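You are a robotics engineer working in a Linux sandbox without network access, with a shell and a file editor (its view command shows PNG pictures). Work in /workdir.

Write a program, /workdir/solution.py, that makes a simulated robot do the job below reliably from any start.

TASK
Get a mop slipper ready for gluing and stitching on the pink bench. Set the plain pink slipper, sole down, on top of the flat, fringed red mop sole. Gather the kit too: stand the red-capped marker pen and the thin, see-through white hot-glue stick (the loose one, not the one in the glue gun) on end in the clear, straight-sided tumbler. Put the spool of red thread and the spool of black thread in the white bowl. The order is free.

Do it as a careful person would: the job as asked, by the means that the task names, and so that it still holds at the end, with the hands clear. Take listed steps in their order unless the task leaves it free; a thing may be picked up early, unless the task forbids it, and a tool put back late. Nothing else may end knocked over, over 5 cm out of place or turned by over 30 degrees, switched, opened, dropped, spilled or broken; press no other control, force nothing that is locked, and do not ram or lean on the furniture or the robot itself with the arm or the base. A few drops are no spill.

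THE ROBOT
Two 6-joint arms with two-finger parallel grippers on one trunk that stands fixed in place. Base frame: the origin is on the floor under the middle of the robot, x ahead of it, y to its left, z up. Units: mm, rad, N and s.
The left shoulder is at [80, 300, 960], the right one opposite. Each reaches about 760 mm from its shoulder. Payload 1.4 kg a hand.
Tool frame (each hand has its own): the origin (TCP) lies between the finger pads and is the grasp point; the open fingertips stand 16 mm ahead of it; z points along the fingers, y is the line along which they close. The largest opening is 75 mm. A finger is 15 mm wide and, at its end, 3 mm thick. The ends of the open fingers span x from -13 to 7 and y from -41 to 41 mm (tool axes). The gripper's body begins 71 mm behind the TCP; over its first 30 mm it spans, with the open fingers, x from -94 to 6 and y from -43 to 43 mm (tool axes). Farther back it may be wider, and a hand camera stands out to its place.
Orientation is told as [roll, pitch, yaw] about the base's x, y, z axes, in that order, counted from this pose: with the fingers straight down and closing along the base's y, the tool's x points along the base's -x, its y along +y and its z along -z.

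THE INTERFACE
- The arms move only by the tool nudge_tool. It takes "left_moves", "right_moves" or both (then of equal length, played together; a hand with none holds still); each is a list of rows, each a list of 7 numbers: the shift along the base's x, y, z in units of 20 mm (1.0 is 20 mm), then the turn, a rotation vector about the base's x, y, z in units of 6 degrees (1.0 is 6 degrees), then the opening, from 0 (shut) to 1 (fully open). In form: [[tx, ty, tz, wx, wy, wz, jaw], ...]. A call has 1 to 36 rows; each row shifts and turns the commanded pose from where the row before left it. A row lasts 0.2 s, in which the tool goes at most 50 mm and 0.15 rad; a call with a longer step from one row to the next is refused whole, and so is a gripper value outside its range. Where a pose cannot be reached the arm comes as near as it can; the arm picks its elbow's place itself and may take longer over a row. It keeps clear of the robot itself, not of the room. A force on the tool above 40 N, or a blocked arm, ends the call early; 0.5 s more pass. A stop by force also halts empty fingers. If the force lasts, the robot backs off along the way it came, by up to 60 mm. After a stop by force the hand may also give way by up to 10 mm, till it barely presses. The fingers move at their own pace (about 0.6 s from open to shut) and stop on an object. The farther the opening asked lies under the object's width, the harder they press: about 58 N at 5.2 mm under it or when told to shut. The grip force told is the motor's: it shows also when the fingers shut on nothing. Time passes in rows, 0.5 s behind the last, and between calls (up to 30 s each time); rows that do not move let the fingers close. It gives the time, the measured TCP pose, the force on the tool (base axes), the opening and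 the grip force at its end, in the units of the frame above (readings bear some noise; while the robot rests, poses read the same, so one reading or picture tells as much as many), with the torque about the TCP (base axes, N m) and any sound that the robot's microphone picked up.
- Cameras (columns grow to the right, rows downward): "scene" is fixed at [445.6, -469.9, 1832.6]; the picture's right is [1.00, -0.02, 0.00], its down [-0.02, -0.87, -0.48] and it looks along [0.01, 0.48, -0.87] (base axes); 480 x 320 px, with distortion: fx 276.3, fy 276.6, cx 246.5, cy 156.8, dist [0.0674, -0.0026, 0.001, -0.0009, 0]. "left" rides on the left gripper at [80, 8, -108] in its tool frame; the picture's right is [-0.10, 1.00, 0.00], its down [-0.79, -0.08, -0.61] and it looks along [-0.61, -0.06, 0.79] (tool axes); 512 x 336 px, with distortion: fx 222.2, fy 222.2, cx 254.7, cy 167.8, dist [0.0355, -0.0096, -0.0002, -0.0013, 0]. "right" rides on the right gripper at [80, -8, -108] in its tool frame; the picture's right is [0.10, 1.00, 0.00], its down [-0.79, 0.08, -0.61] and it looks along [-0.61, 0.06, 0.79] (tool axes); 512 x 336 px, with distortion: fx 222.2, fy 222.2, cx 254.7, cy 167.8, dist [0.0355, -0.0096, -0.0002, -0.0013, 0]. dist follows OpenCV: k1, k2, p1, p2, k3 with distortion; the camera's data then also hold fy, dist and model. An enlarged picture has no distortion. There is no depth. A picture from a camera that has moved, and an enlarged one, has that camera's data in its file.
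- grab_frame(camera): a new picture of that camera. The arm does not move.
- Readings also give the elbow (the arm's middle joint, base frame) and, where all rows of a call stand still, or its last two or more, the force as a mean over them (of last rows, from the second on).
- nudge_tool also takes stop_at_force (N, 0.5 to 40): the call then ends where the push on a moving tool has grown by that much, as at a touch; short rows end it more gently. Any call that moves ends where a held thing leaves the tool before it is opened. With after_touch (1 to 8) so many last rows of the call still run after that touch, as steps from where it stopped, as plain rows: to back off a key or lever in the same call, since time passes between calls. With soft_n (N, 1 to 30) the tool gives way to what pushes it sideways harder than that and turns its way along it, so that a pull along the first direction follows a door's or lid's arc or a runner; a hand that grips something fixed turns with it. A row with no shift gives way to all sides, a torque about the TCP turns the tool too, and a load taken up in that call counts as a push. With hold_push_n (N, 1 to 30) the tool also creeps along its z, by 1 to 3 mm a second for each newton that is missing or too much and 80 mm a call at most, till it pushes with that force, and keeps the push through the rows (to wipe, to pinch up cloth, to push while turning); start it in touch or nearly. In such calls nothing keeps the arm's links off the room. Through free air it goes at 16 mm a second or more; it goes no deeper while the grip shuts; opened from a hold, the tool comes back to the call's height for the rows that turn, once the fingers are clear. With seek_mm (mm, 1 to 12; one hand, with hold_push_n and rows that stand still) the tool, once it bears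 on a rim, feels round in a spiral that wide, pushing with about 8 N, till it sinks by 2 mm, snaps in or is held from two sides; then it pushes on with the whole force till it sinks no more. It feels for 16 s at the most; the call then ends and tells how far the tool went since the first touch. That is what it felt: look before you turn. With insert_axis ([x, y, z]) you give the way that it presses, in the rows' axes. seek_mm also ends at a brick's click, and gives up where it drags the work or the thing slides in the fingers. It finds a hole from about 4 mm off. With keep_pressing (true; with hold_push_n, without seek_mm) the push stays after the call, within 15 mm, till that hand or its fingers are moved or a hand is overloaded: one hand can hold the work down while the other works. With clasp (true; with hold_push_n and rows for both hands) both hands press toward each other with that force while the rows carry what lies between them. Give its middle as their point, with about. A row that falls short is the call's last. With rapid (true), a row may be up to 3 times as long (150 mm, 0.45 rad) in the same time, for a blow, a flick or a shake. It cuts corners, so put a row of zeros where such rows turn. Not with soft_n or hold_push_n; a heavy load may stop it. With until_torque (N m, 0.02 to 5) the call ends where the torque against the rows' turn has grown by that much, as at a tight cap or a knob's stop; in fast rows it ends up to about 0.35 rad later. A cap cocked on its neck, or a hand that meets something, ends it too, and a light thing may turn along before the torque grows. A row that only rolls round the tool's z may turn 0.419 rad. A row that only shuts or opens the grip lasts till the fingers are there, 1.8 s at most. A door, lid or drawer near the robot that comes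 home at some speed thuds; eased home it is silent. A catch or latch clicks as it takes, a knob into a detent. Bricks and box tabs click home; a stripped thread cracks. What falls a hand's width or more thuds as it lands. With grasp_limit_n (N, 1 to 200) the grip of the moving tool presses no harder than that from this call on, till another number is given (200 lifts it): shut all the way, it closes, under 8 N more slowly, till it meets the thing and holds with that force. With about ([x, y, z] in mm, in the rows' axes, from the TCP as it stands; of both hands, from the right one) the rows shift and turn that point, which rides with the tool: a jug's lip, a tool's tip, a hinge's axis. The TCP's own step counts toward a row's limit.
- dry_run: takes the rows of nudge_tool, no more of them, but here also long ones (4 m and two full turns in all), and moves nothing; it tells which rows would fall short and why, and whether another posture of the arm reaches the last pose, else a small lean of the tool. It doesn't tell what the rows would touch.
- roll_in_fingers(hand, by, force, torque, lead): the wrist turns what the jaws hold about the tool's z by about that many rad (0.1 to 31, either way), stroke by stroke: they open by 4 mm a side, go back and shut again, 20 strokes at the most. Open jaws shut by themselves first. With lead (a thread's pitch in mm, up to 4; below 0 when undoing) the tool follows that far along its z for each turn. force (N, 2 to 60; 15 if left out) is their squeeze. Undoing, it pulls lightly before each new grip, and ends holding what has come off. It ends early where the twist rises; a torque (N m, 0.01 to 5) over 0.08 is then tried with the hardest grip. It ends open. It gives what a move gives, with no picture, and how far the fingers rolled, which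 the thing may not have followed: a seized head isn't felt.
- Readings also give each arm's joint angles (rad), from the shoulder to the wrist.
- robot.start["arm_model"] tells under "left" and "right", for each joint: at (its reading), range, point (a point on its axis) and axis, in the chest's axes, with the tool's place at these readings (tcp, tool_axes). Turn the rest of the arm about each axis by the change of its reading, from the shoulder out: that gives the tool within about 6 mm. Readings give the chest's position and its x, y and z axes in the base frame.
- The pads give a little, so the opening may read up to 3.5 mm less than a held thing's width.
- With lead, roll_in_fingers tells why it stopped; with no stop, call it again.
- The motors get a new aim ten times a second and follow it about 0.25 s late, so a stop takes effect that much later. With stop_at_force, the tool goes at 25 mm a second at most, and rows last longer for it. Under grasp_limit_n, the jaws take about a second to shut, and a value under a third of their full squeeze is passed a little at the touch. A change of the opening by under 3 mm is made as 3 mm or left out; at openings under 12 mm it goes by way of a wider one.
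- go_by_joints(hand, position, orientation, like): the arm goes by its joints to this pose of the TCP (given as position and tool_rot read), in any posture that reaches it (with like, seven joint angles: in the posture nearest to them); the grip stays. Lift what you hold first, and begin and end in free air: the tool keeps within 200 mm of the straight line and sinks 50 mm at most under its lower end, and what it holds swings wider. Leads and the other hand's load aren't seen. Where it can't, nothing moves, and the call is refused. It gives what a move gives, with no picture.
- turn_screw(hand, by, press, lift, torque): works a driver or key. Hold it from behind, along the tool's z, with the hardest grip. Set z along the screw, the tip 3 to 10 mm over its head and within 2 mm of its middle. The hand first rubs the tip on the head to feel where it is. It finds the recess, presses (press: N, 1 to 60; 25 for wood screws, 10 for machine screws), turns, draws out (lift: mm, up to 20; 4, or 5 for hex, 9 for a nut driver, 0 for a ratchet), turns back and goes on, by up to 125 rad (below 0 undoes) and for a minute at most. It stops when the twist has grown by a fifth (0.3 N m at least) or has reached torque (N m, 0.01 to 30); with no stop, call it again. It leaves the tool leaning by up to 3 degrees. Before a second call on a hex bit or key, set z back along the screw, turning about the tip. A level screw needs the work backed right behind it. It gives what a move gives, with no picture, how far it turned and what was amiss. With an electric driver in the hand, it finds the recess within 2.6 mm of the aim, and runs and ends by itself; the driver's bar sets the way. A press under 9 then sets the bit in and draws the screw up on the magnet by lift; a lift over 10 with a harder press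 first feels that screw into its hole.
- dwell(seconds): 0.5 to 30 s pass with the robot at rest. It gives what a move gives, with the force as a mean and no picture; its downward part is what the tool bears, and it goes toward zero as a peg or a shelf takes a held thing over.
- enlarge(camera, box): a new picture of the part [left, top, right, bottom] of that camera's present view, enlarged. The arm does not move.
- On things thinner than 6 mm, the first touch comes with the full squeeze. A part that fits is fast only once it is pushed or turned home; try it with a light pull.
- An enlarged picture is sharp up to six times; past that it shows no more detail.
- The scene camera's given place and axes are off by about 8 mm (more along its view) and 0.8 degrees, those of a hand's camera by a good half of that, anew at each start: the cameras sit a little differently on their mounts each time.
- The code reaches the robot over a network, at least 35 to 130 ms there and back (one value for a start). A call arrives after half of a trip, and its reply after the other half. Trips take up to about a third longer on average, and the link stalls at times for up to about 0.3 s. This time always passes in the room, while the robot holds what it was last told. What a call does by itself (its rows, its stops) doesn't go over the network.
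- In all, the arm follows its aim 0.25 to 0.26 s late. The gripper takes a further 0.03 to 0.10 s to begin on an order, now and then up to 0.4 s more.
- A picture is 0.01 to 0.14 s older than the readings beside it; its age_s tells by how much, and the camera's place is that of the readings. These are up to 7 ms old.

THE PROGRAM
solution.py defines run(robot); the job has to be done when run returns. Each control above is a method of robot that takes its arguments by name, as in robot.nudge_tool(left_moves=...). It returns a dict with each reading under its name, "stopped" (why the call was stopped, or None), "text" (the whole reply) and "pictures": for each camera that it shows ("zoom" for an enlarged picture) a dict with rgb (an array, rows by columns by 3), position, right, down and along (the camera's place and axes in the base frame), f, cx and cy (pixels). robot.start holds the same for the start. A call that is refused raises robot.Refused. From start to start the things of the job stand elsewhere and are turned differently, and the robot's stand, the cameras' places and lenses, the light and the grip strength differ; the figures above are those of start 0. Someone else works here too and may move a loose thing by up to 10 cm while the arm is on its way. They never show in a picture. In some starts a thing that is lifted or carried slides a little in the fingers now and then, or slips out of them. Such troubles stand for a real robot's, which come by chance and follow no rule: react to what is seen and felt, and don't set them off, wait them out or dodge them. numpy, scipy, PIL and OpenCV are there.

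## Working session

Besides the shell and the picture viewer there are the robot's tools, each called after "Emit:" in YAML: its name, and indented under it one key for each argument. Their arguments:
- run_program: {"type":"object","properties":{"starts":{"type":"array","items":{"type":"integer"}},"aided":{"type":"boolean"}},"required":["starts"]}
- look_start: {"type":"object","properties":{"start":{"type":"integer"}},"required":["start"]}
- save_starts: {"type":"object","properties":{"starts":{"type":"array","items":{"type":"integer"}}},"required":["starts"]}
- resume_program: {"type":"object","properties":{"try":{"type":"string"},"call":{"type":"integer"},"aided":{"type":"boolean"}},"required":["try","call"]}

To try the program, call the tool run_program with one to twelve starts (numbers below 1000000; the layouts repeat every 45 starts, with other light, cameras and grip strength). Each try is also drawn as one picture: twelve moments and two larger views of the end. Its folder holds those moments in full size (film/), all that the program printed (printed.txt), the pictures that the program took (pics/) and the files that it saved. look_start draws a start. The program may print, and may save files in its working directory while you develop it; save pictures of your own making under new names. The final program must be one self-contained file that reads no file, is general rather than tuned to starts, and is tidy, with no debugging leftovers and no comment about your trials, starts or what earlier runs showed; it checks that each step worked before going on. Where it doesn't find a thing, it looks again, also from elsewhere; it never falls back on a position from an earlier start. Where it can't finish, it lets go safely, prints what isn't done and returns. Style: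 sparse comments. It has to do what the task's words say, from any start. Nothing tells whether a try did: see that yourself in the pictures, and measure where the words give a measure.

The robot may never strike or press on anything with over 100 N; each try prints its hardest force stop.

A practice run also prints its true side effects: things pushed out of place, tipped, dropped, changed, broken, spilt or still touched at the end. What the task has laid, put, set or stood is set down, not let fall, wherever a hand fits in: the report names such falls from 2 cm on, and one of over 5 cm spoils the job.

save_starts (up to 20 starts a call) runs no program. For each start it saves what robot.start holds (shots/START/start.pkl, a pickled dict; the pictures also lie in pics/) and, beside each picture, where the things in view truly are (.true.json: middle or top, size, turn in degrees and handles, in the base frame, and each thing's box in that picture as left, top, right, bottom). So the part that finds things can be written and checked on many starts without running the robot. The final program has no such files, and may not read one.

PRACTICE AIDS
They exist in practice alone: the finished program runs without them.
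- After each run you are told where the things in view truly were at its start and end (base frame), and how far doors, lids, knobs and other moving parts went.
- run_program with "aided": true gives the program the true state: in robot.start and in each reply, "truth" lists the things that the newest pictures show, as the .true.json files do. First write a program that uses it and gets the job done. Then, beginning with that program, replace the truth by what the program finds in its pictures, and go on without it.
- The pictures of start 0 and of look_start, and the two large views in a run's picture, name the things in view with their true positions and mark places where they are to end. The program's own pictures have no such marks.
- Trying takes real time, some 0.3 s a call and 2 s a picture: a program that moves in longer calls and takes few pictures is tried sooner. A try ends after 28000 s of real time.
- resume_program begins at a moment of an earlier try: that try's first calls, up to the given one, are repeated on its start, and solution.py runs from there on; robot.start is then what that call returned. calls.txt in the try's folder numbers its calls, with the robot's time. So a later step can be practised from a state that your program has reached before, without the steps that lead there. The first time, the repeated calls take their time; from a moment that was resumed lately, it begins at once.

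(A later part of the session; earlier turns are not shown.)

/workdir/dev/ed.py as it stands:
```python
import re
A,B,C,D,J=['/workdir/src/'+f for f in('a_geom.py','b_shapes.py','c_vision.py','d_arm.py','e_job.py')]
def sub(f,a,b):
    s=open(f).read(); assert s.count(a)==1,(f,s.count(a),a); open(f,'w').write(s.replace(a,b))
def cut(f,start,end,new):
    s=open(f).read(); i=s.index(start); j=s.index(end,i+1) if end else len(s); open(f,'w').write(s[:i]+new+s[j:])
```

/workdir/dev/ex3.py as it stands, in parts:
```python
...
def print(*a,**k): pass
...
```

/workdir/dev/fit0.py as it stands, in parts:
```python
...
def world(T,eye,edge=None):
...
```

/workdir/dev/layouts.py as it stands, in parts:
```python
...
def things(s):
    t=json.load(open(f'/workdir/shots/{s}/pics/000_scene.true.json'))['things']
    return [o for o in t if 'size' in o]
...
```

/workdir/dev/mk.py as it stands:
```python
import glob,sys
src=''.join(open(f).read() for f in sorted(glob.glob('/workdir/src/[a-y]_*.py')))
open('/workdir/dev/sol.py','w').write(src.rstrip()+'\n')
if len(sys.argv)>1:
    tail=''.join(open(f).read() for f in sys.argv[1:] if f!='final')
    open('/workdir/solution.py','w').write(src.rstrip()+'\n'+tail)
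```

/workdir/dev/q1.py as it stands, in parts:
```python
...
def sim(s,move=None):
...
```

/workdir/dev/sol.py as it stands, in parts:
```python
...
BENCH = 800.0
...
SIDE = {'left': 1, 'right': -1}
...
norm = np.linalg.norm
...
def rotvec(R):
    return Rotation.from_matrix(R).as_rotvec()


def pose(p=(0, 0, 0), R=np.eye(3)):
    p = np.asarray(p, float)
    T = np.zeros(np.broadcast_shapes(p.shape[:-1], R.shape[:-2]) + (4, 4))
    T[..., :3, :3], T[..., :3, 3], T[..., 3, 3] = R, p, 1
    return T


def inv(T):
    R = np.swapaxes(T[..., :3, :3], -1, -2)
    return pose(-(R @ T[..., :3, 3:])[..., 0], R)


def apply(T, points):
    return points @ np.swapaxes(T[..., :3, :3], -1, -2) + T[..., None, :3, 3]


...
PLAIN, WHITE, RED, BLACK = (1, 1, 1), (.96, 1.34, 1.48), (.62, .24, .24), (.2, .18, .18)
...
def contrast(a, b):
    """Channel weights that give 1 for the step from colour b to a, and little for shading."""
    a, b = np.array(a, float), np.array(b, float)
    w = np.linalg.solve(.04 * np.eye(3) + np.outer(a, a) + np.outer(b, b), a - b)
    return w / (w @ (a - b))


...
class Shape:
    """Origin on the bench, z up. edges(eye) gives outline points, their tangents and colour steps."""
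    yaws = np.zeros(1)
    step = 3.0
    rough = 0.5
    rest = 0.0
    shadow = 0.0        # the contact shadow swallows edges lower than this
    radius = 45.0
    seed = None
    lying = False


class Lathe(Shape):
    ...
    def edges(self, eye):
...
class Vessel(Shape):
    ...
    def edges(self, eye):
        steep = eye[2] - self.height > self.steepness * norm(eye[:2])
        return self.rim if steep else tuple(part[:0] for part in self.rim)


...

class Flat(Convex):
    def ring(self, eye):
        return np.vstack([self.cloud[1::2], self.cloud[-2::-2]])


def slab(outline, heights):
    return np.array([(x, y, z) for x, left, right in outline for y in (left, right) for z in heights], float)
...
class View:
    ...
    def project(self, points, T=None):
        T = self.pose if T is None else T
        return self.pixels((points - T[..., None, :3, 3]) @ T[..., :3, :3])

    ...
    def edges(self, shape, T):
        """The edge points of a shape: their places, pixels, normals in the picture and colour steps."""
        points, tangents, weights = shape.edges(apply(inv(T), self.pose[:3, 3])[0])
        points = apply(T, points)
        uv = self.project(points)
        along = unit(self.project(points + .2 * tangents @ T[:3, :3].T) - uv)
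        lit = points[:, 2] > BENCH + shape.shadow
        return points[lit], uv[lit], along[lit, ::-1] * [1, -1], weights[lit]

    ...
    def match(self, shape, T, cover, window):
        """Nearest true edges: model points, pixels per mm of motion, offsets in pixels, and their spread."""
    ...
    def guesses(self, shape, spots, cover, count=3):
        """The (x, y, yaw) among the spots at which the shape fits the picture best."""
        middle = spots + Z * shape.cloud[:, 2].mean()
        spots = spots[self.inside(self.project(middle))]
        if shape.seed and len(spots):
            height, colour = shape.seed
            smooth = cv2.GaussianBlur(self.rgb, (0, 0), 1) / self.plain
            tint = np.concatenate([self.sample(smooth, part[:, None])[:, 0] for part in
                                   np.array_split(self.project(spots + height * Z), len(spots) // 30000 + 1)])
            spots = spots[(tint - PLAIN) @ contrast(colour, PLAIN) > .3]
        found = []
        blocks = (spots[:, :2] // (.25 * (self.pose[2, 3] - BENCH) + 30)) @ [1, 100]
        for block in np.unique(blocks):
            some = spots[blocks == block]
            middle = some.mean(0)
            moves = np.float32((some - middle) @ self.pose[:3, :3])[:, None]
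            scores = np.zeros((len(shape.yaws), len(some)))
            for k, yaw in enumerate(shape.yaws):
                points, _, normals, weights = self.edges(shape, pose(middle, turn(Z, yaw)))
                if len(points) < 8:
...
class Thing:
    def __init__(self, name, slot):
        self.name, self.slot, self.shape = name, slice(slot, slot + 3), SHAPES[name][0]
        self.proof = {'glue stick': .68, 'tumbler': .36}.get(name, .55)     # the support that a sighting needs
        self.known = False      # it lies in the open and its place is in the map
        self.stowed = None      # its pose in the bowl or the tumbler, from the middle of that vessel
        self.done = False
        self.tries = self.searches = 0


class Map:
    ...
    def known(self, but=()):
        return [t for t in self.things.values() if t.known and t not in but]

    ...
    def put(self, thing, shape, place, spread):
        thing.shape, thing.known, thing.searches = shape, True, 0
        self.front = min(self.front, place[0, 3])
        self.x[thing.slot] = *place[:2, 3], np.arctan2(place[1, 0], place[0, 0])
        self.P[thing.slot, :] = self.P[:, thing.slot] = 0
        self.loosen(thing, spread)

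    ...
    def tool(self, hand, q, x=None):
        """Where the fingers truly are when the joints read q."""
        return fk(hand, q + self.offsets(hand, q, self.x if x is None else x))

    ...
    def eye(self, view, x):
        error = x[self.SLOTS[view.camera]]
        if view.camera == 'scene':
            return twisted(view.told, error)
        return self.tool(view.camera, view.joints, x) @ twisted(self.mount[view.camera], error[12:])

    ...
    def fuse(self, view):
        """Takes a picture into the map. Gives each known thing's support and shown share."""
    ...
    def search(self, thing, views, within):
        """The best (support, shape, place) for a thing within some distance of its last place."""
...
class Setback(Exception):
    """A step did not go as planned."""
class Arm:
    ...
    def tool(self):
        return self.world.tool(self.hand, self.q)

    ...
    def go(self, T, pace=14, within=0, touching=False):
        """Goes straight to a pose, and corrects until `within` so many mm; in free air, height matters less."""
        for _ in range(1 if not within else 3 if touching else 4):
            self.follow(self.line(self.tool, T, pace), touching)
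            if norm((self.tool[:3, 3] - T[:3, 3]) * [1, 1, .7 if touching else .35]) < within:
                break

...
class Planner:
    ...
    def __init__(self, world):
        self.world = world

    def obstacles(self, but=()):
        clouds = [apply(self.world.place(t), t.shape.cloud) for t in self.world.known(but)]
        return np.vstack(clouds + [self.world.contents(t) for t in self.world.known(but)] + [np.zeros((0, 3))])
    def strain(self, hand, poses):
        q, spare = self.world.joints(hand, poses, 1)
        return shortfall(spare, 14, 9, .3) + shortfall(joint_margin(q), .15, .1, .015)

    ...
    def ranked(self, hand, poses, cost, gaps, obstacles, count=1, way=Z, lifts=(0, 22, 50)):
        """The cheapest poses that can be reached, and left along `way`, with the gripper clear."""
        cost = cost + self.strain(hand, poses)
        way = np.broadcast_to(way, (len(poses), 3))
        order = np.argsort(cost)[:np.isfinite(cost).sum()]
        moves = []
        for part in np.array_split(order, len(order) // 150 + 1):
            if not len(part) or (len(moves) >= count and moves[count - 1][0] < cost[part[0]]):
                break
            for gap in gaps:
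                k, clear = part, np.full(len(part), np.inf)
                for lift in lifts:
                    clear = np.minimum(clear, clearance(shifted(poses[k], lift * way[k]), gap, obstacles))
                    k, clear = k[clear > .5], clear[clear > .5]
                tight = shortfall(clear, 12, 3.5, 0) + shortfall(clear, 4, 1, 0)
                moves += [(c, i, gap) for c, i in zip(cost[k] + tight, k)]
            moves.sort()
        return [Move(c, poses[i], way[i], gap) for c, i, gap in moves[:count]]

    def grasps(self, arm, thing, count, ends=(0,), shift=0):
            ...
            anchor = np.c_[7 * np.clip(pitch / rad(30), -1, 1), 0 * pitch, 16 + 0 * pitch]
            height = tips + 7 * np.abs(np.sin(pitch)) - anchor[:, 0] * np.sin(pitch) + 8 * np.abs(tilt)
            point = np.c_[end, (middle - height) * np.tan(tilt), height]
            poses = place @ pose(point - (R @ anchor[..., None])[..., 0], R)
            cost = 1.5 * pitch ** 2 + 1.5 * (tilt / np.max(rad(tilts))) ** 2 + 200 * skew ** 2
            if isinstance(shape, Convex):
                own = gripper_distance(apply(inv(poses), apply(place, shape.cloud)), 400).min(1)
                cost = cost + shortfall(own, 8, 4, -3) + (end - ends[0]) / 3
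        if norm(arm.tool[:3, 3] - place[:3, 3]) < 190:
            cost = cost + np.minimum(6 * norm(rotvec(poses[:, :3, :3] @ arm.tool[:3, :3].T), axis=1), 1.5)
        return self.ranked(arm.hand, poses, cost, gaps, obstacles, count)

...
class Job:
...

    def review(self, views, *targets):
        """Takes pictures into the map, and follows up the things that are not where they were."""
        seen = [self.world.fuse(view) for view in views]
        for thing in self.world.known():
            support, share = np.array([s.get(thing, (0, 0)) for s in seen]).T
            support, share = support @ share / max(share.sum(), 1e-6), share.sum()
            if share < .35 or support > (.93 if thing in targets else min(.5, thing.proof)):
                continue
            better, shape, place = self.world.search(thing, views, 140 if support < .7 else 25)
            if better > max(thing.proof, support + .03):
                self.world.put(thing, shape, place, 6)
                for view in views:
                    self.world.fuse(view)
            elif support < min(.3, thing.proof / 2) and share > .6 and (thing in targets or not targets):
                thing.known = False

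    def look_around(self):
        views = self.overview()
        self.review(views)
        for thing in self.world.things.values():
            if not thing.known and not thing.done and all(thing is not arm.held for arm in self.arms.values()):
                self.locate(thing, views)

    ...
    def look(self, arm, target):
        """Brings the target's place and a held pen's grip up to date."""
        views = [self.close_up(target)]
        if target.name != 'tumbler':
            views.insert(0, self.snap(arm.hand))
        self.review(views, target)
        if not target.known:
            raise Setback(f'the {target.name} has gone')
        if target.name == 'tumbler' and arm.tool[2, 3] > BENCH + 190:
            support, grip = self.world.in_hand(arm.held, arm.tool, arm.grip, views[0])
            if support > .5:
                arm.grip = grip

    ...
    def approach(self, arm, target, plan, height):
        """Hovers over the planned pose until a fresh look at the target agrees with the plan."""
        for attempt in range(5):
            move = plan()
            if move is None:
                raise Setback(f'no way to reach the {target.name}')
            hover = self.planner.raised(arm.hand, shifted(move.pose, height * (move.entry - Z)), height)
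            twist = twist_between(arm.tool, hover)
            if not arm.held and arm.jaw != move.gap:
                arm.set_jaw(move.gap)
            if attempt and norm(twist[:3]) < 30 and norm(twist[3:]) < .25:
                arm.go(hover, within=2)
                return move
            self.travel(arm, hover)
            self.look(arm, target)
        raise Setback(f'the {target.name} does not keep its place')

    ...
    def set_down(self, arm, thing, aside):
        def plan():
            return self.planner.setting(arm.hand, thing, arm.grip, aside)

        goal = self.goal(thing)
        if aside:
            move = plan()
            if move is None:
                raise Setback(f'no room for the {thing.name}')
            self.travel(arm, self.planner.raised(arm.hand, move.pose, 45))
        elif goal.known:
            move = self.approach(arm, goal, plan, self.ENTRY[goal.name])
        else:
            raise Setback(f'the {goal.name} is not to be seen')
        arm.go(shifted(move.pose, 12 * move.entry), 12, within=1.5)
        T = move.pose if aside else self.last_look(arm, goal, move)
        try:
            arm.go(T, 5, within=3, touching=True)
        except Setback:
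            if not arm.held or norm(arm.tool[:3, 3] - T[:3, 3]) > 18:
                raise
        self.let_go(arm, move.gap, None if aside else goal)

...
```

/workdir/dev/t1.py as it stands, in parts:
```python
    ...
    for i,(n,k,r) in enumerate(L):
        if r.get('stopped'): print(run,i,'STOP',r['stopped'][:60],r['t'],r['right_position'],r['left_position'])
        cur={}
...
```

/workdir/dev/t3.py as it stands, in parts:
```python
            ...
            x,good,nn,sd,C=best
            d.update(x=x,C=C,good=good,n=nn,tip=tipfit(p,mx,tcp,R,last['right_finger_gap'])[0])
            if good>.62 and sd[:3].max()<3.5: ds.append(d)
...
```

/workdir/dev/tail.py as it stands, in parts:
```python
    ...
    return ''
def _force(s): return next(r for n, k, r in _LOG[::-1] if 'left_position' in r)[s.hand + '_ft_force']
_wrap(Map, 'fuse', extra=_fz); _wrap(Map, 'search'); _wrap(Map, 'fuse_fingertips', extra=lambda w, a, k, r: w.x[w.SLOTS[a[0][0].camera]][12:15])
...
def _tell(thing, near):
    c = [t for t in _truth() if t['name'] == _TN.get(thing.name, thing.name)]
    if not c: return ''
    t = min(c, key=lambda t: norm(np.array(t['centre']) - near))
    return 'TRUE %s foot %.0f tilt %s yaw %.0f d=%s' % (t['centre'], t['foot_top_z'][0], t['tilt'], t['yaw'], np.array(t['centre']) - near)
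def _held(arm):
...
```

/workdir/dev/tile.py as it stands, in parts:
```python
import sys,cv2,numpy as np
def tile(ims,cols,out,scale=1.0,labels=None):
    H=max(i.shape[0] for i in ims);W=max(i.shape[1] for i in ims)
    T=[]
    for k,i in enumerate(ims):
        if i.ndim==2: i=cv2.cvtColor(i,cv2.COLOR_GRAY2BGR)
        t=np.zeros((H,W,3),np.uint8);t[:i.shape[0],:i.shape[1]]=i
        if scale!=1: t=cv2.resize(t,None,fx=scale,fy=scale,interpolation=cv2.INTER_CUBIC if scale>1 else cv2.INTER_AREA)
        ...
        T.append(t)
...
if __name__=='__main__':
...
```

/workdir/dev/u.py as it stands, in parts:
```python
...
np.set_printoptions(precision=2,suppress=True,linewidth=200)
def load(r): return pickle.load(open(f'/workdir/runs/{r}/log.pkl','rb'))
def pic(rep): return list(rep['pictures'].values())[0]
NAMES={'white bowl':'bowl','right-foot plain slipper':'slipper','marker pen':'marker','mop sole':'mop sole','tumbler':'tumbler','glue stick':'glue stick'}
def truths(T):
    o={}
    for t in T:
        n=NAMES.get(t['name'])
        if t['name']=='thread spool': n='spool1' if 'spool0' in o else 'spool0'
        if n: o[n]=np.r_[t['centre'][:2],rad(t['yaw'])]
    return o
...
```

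View /workdir/dev/b.png

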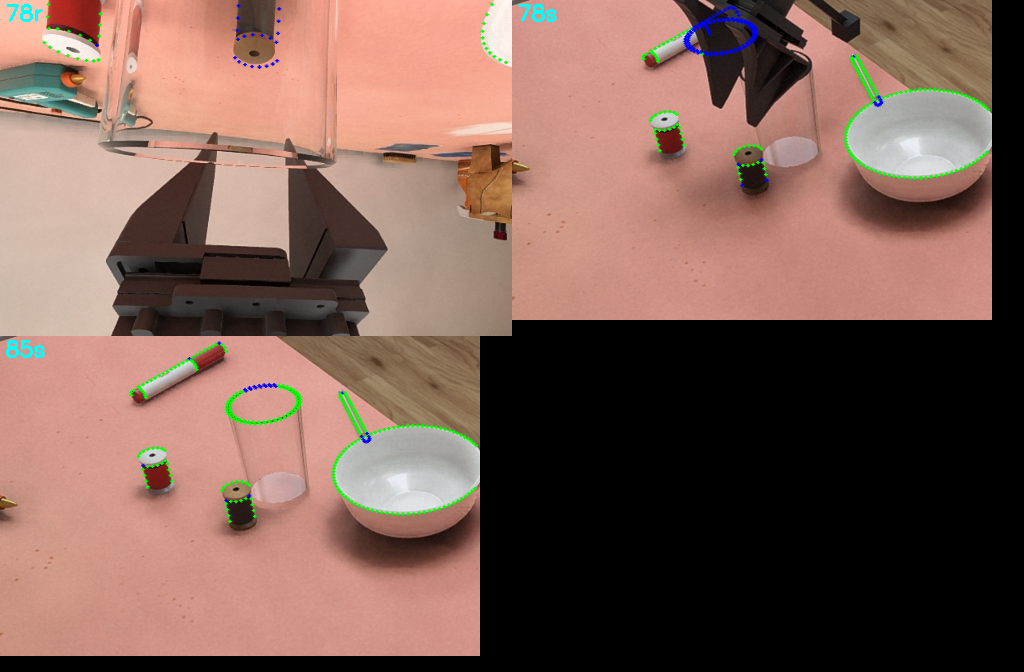

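View /workdir/dev/a.png

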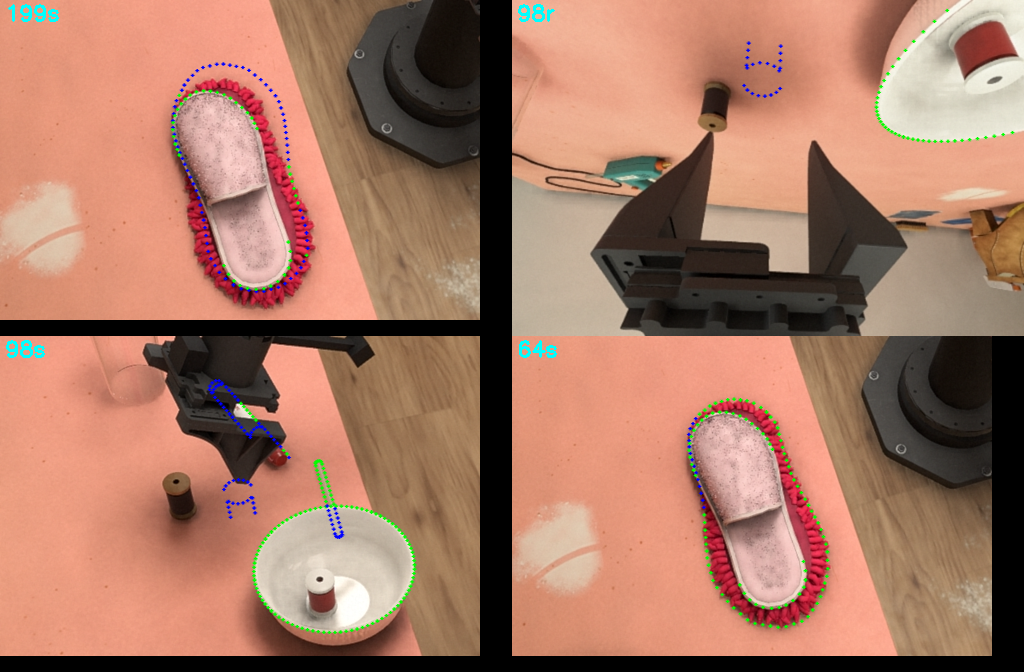

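```bash
cd /workdir/dev; grep -n "mop s" ../runs/019_start29/notes.txt | awk -F: '$1>86' | sed -e 's/  */ /g' | cut -c1-150 | grep -E "search|right" | head -30; cat > m1.py <<'EOF'
from u import *
import glob
for d in sorted(glob.glob('/workdir/runs/01[2-9]_*')):
    try: L=pickle.load(open(d+'/log.pkl','rb'))
    except Exception: continue
    if not L[0][2].get('truth'): continue
    last={};pos={h:None for h in SIDE};hist=[]
    for i,(n,k,r) in enumerate(L):
        if 'left_position' in r: hist.append((i,np.array(r['left_position']),np.array(r['right_position']),r['left_finger_gap'],r['right_finger_gap']))
        T=r.get('truth') or []
        sp=[t for t in T if t['name']=='thread spool']
        for t in T:
            nm=t['name']
            if nm not in('thread spool','white bowl','glue stick','tumbler','marker pen','right-foot plain slipper','mop sole'): continue
            if nm=='thread spool':
                if len(sp)<2: continue
                nm+=str([id(s) for s in sp].index(id(t)))
            c=np.array(t['centre'])
            if nm in last:
                j,c0=last[nm]
                if norm(c-c0)>15 and abs(c[2]-c0[2])<2 and t['foot_top_z'][0]<801 and abs(t['foot_top_z'][0]-800)<2:
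                    hs=[h for h in hist if h[0]<=i]
                    h=hs[-1]; k2=1 if norm(h[1]-c0)<norm(h[2]-c0) else 2
                    mind=min([norm(x[k2]-c0) for x in hs if x[0]<=j]+[999])
                    print(d.split('/')[-1],nm[:14],'calls',j,i,'from',c0[:2],'by',(c-c0)[:2],'%.0f'%norm(c-c0),'tcp-old',(h[k2]-c0).round(),'gap',round(h[k2+2]),'nearest before %.0f'%mind)
            last[nm]=(i,c)
EOF
python3 m1.py
```

```text
181:125 fuse [right] -> mop s:[0.63,0.44] bowl:[0.96,0.81] slipp:[0.98,0.69] 
187:129 fuse [right] -> mop s:[0.48,0.40] slipp:[0.97,0.44] glue :[0.99,0.21] 
189:129 search [mop sole,140] -> [0.67,S,[608.5 346.4 800. ]] 
190:129 fuse [right] -> mop s:[0.84,0.48] slipp:[0.97,0.44] glue :[1.00,0.21] 
303:199 search [mop sole,140] -> [0.36,S,[561.9 484.9 800. ]] 
013_start10 right-foot pla calls 34 35 from [650. 111.] by [ 19. -10.] 21 tcp-old [-123.   -5.  -13.] gap 38 nearest before 123
013_start3 right-foot pla calls 78 79 from [605. 210.] by [17. -3.] 17 tcp-old [-106.   -4.    6.] gap 0 nearest before 58
013_start3 right-foot pla calls 105 106 from [635. 210.] by [18.  4.] 18 tcp-old [-125.   -0.  -18.] gap 0 nearest before 84
015_start13 thread spool0 calls 65 66 from [ 681. -102.] by [-61.  -4.] 61 tcp-old [ -1.   6. 100.] gap 64 nearest before 270
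015_start13 thread spool0 calls 66 67 from [ 620. -106.] by [-22.  -2.] 22 tcp-old [ 60.  10. 100.] gap 64 nearest before 117
016_start9 marker pen calls 196 197 from [ 692. -346.] by [-49.  -1.] 49 tcp-old [-45.   4.  20.] gap 0 nearest before 38
017_start18 right-foot pla calls 27 28 from [650. 211.] by [ 66. -31.] 73 tcp-old [-20.  -4.  92.] gap 75 nearest before 236
017_start18 right-foot pla calls 28 29 from [716. 180.] by [16. -7.] 17 tcp-old [-86.  27.  92.] gap 75 nearest before 129
017_start25 right-foot pla calls 27 28 from [658. 142.] by [ 49. -32.] 59 tcp-old [ 9. -4. 92.] gap 75 nearest before 240
017_start25 right-foot pla calls 30 31 from [707. 110.] by [ 33. -21.] 39 tcp-old [-1.  1. 84.] gap 75 nearest before 104
017_start30 right-foot pla calls 27 28 from [600. 111.] by [  2. -54.] 54 tcp-old [-18.   1.  90.] gap 75 nearest before 205
017_start31 thread spool0 calls 56 57 from [ 666. -199.] by [-39. -45.] 60 tcp-old [-3.  2. 85.] gap 64 nearest before 251
019_start16 tumbler calls 74 75 from [ 633. -165.] by [-13.  91.] 92 tcp-old [ 39. 116.  55.] gap 48 nearest before 203
019_start29 thread spool1 calls 94 95 from [ 630. -208.] by [ 54. -26.] 60 tcp-old [-4.  5. 82.] gap 64 nearest before 136
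019_start29 thread spool1 calls 95 96 from [ 684. -234.] by [14. -7.] 16 tcp-old [-58.  31.  81.] gap 64 nearest before 104
019_start32 marker pen calls 184 185 from [ 561. -264.] by [-58. -48.] 75 tcp-old [-34. -38.  26.] gap 46 nearest before 36
```

```bash
cd /workdir/dev; cat > m2.py <<'EOF'
import glob,re,numpy as np,collections
S=collections.defaultdict(list)
for f in glob.glob('/workdir/runs/01[679]_*/notes.txt'):
    for l in open(f):
        m=re.match(r' *(\d+) fuse \[(\w+)\] -> (.*)',l)
        if not m or int(m[1])<26: continue
        for n,a,b in re.findall(r'([a-z ]{4,5}):\[([-\d.]+),([\d.]+)\]',m[3]):
            S[n.strip(),m[2]=='scene'].append((float(a),float(b),f.split('/')[-2],m[1]))
for k in sorted(S):
    v=S[k];o=[]
    for lo,hi in((.05,.15),(.15,.35),(.35,.6),(.6,1.1)):
        a=np.array([x[0] for x in v if lo<=x[1]<hi]);o.append('%4d:%2d/%2d/%2d'%(len(a),(a<.15).sum(),(a<.3).sum(),(a<.5).sum()))
    print('%-16s'%(k,),' | '.join(o))
print([x for k in S if k[0]=='tumbl' for x in S[k] if x[0]<.3 and x[1]>.1])
EOF
python3 m2.py; (python3 q1.py > q1.txt; cat q1.txt | grep '|')
```

```text
('black', False)    0: 0/ 0/ 0 |   16: 1/ 1/ 2 |   15: 1/ 1/ 2 |  153: 7/11/23
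('black', True)     0: 0/ 0/ 0 |   10: 1/ 1/ 1 |   11: 0/ 0/ 1 |  244: 5/ 5/ 5
('bowl', False)    29: 7/ 7/ 8 |   94: 2/ 2/ 4 |  104: 3/ 3/ 3 |  104: 2/ 3/ 6
('bowl', True)     59: 1/ 1/ 1 |  127: 0/ 2/ 2 |  217: 0/ 0/ 0 |  552: 0/ 0/ 0
('glue', False)     3: 0/ 1/ 1 |   12: 0/ 1/ 2 |   13: 0/ 0/ 0 |  150: 3/ 6/13
('glue', True)      4: 0/ 1/ 3 |   33: 0/ 1/ 3 |   99: 0/ 0/ 0 |  218: 0/ 0/ 0
('marke', False)    3: 0/ 0/ 0 |   18: 0/ 0/ 1 |   34: 0/ 0/ 0 |  174: 4/ 4/ 4
('marke', True)    18: 1/ 1/ 2 |   70: 0/ 0/ 2 |  109: 1/ 1/ 1 |  250: 1/ 1/ 1
('mop s', False)   55: 0/ 1/ 6 |  122: 2/ 9/13 |  100: 0/ 0/ 4 |   30: 0/ 0/ 3
('mop s', True)    18: 0/ 0/ 0 |   24: 0/ 0/ 0 |  131: 0/ 4/ 7 |  162: 0/ 3/ 6
('red s', False)    0: 0/ 0/ 0 |   17: 8/ 8/ 8 |   28: 2/ 2/12 |  189:31/34/40
('red s', True)     0: 0/ 0/ 0 |   13: 1/ 1/ 1 |   45: 0/ 0/ 0 |  335:25/27/27
('slipp', False)    2: 0/ 0/ 0 |   67: 3/ 4/ 6 |  124: 1/ 2/ 5 |   72: 3/ 4/ 4
('slipp', True)     1: 0/ 0/ 0 |   73: 6/ 6/ 6 |   26: 0/ 0/ 0 |  187: 6/ 6/ 7
('tumbl', False)    5: 0/ 0/ 0 |    6: 0/ 2/ 3 |   20: 0/ 0/ 5 |   31: 0/ 3/10
('tumbl', True)    18: 0/ 1/ 1 |   83: 1/ 1/ 1 |   89: 0/ 0/ 0 |  475: 2/ 2/ 2
[(0.29, 1.0, '019_start17', '31'), (0.25, 0.33, '017_start33', '27'), (0.2, 1.0, '017_start27', '27'), (0.23, 0.2, '019_start13', '31'), (0.2, 0.81, '017_start31', '27'), (0.23, 0.13, '019_start32', '158'), (-0.06, 0.28, '019_start16', '78'), (-0.05, 0.88, '019_start16', '85'), (-0.04, 1.0, '019_start16', '85')]
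 3 s r b m | ASIDE gl 14+1 p32r87>p32r1 | gl 0+9 p23r0>p108r-35 13s
 4 s b | gl 2+8 p31r10>p102r1 m | re 21+4 p59r21>p38r0 16s
 5 s b | gl 2+8 p31r19>p102r10 | re 9+3 p59r-2>p33r0 m 12s
 9 s bL g | DRAW re right 0 p66r-43 [-48. -14.] tip[ 7.  2. 40.] | re 0+9 p51r7>p54r0 m 20s
12 s b g | re 8+4 p63r-29>p33r19 m 16s
16 s b g | DRAW re right 6 p72r66 [-16. -48.] tip[ 0.  0. 40.] | re 5+3 p59r-19>p33r0 m 19s
18 s b g m | DRAW re right 35 p72r92 [-30. -40.] tip[-6. -3. 40.] | DRAW re right 1 p66r88 [-47. -18.] tip[ 7.  3. 40.] r 18s
29 s r b | gl 3+13 p24r-87>p62r-113 m 12s
34 s b g | re 7+3 p59r-15>p44r0 m 13s
38 s r g | bl 8+2 p51r39>p44r0 m 13s
39 s b g m | DRAW re left 11 p72r-70 [-29.  40.] tip[ 0.  0. 40.] | reL 6+2 p59r21>p54r52 14s
41 s b g | DRAW re right 1 p66r17 [-19. -46.] tip[ 7.  1. 40.] r m 19s
```

```bash
cd /workdir/dev; cat > e2.py <<'EOF'
from ed import *
# a flat thing shows its outline only from well above
sub(B,'''class Flat(Convex):
    def ring(self, eye):
        return np.vstack([self.cloud[1::2], self.cloud[-2::-2]])
''','''class Flat(Convex):
    steepness = .35

    def ring(self, eye):
        return np.vstack([self.cloud[1::2], self.cloud[-2::-2]])
''')
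sub(B,'''    radius = 45.0
''','''    steepness = 0.0     # the least slope of a line of sight along which the outline is sharp
    radius = 45.0
''')
sub(B,'''        steep = eye[2] - self.height > self.steepness * norm(eye[:2])
        return self.rim if steep else tuple(part[:0] for part in self.rim)
''','''        return self.rim
''')
sub(B,'''    seed = None
''','''    height = 0.0
    seed = None
''')
sub(C,'''        points, tangents, weights = shape.edges(apply(inv(T), self.pose[:3, 3])[0])
''','''        eye = apply(inv(T), self.pose[:3, 3])[0]
        points, tangents, weights = shape.edges(eye)
''')
sub(C,'''        lit = points[:, 2] > BENCH + shape.shadow
''','''        steep = not shape.steepness or eye[2] - shape.height > shape.steepness * norm(eye[:2])
        lit = steep & (points[:, 2] > BENCH + shape.shadow)
''')
cut(C,"            smooth = cv2.GaussianBlur(self.rgb, (0, 0), 1) / self.plain","        found = []\n","""            tinted = (cv2.GaussianBlur(self.rgb, (0, 0), 1) / self.plain - PLAIN) @ contrast(colour, PLAIN) > .3
            column, row = np.int32(self.project(spots + height * Z).round().clip(0, self.size - 1)).T
            spots = spots[(tinted | ((cover > height) & (cover < 254)))[row, column]]
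""")
cut(J,"    def review(self","    def look_around",'''    def review(self, views, *targets):
        """Takes pictures into the map and follows up the things that have left their place. Gives those not found."""
        seen = [self.world.fuse(view) for view in views]
        astray = []
        for thing in self.world.known():
            support, share = np.array([s.get(thing, (0, 0)) for s in seen]).T
            support, share = support @ share / max(share.sum(), 1e-6), share.sum()
            enough = .15 if share < .35 else .93 if thing in targets else min(.3 if targets else .5, thing.proof)
            if share < .15 or support > enough:
                continue
            better, shape, place = self.world.search(thing, views, 140 if support < .7 else 25)
            if better > max(thing.proof, support + .03):
                self.world.put(thing, shape, place, 6)
                for view in views:
                    self.world.fuse(view)
            elif support < min(.3, thing.proof / 2) and share > .6 and (thing in targets or not targets):
                thing.known = False
            elif support < .15:
                astray.append(thing)
        return astray

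''')
sub(J,'''        self.review(views, target)
        if not target.known:
''','''        for thing in self.review(views, target):
            if not thing.doubted and norm(self.world.x[thing.slot][:2] - arm.tool[:2, 3]) < 250:
                thing.doubted = True
                raise Setback(f'the {thing.name} is not where it was')
        if not target.known:
''')
sub(C,'''        self.done = False
''','''        self.done = self.doubted = False
''')
sub(C,"thing.shape, thing.known, thing.searches = shape, True, 0","thing.shape, thing.known, thing.doubted, thing.searches = shape, True, False, 0")
# keep to a plan once it is made
sub(D,'''        self.world = world

    def obstacles''','''        self.world = world
        self.favoured = None    # the pose that a plan under way keeps to, unless another is clearly better

    def obstacles''')
sub(D,'''        cost = cost + self.strain(hand, poses)
        way =''','''        cost = cost + self.strain(hand, poses)
        if self.favoured is not None:
            change = inv(self.favoured) @ poses
            cost = cost + np.minimum(norm(change[:, :3, 3], axis=1) / 50 + 6 * norm(rotvec(change[:, :3, :3]), axis=1), 3)
        way =''')
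cut(D,"        if norm(arm.tool[:3, 3] - place[:3, 3]) < 190:","        return self.ranked(arm.hand, poses, cost, gaps, obstacles, count)","")
sub(J,'''        for attempt in range(5):
            move = plan()
            if move is None:
''','''        move = None
        for attempt in range(5):
            self.planner.favoured = move and move.pose
            move = plan()
            self.planner.favoured = None
            if move is None:
''')
sub(J,"arm.go(T, 5, within=3, touching=True)","arm.go(T, 5, touching=True)")
EOF
python3 e2.py && python3 mk.py tail.py && grep -n "favoured" -n sol.py | head; cat > q3.py <<'EOF'
"""planner sim with one thing moved at random"""
from q1 import *
def job(a):
    s,seed=a;rng=np.random.default_rng(seed);info=[]
    def move(m):
        for _ in range(200):
            t=list(m.things.values())[rng.integers(8)];ang=rng.uniform(0,6.283);d=rng.uniform(55,100)*np.array([np.cos(ang),np.sin(ang),0])
            others=np.vstack([apply(m.place(o),o.shape.cloud) for o in m.known([t])])[:,:2];tree=cKDTree(others);c=apply(m.place(t),t.shape.cloud)
            if min(tree.query((c+k*d)[:,:2])[0].min() for k in np.linspace(.1,1,10))<8: continue
            x=(c+d)[:,0];y=(c+d)[:,1]
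            front=450 if min(m.x[o.slot][0] for o in m.known())<500 else 470
            if x.min()<front-10 or y.min()<-560 or y.max()>600: continue
            m.x[t.slot][:2]+=d[:2];info.append('%s %s->%s'%(t.name,d[:2].round(),m.x[t.slot][:2].round()));return
    return sim(s,move)+' seed %d '%seed+info[0]
if __name__=='__main__':
    for o in Pool(2).imap(job,[(k%45,k) for k in range(int(sys.argv[1]),int(sys.argv[2]))]): print(o,flush=True)
EOF
nohup python3 q3.py 0 135 > q3.txt 2>&1 &
```

```text
958:        self.favoured = None    # the pose that a plan under way keeps to, unless another is clearly better
978:        if self.favoured is not None:
979:            change = inv(self.favoured) @ poses
1393:            self.planner.favoured = move and move.pose
1395:            self.planner.favoured = None
```

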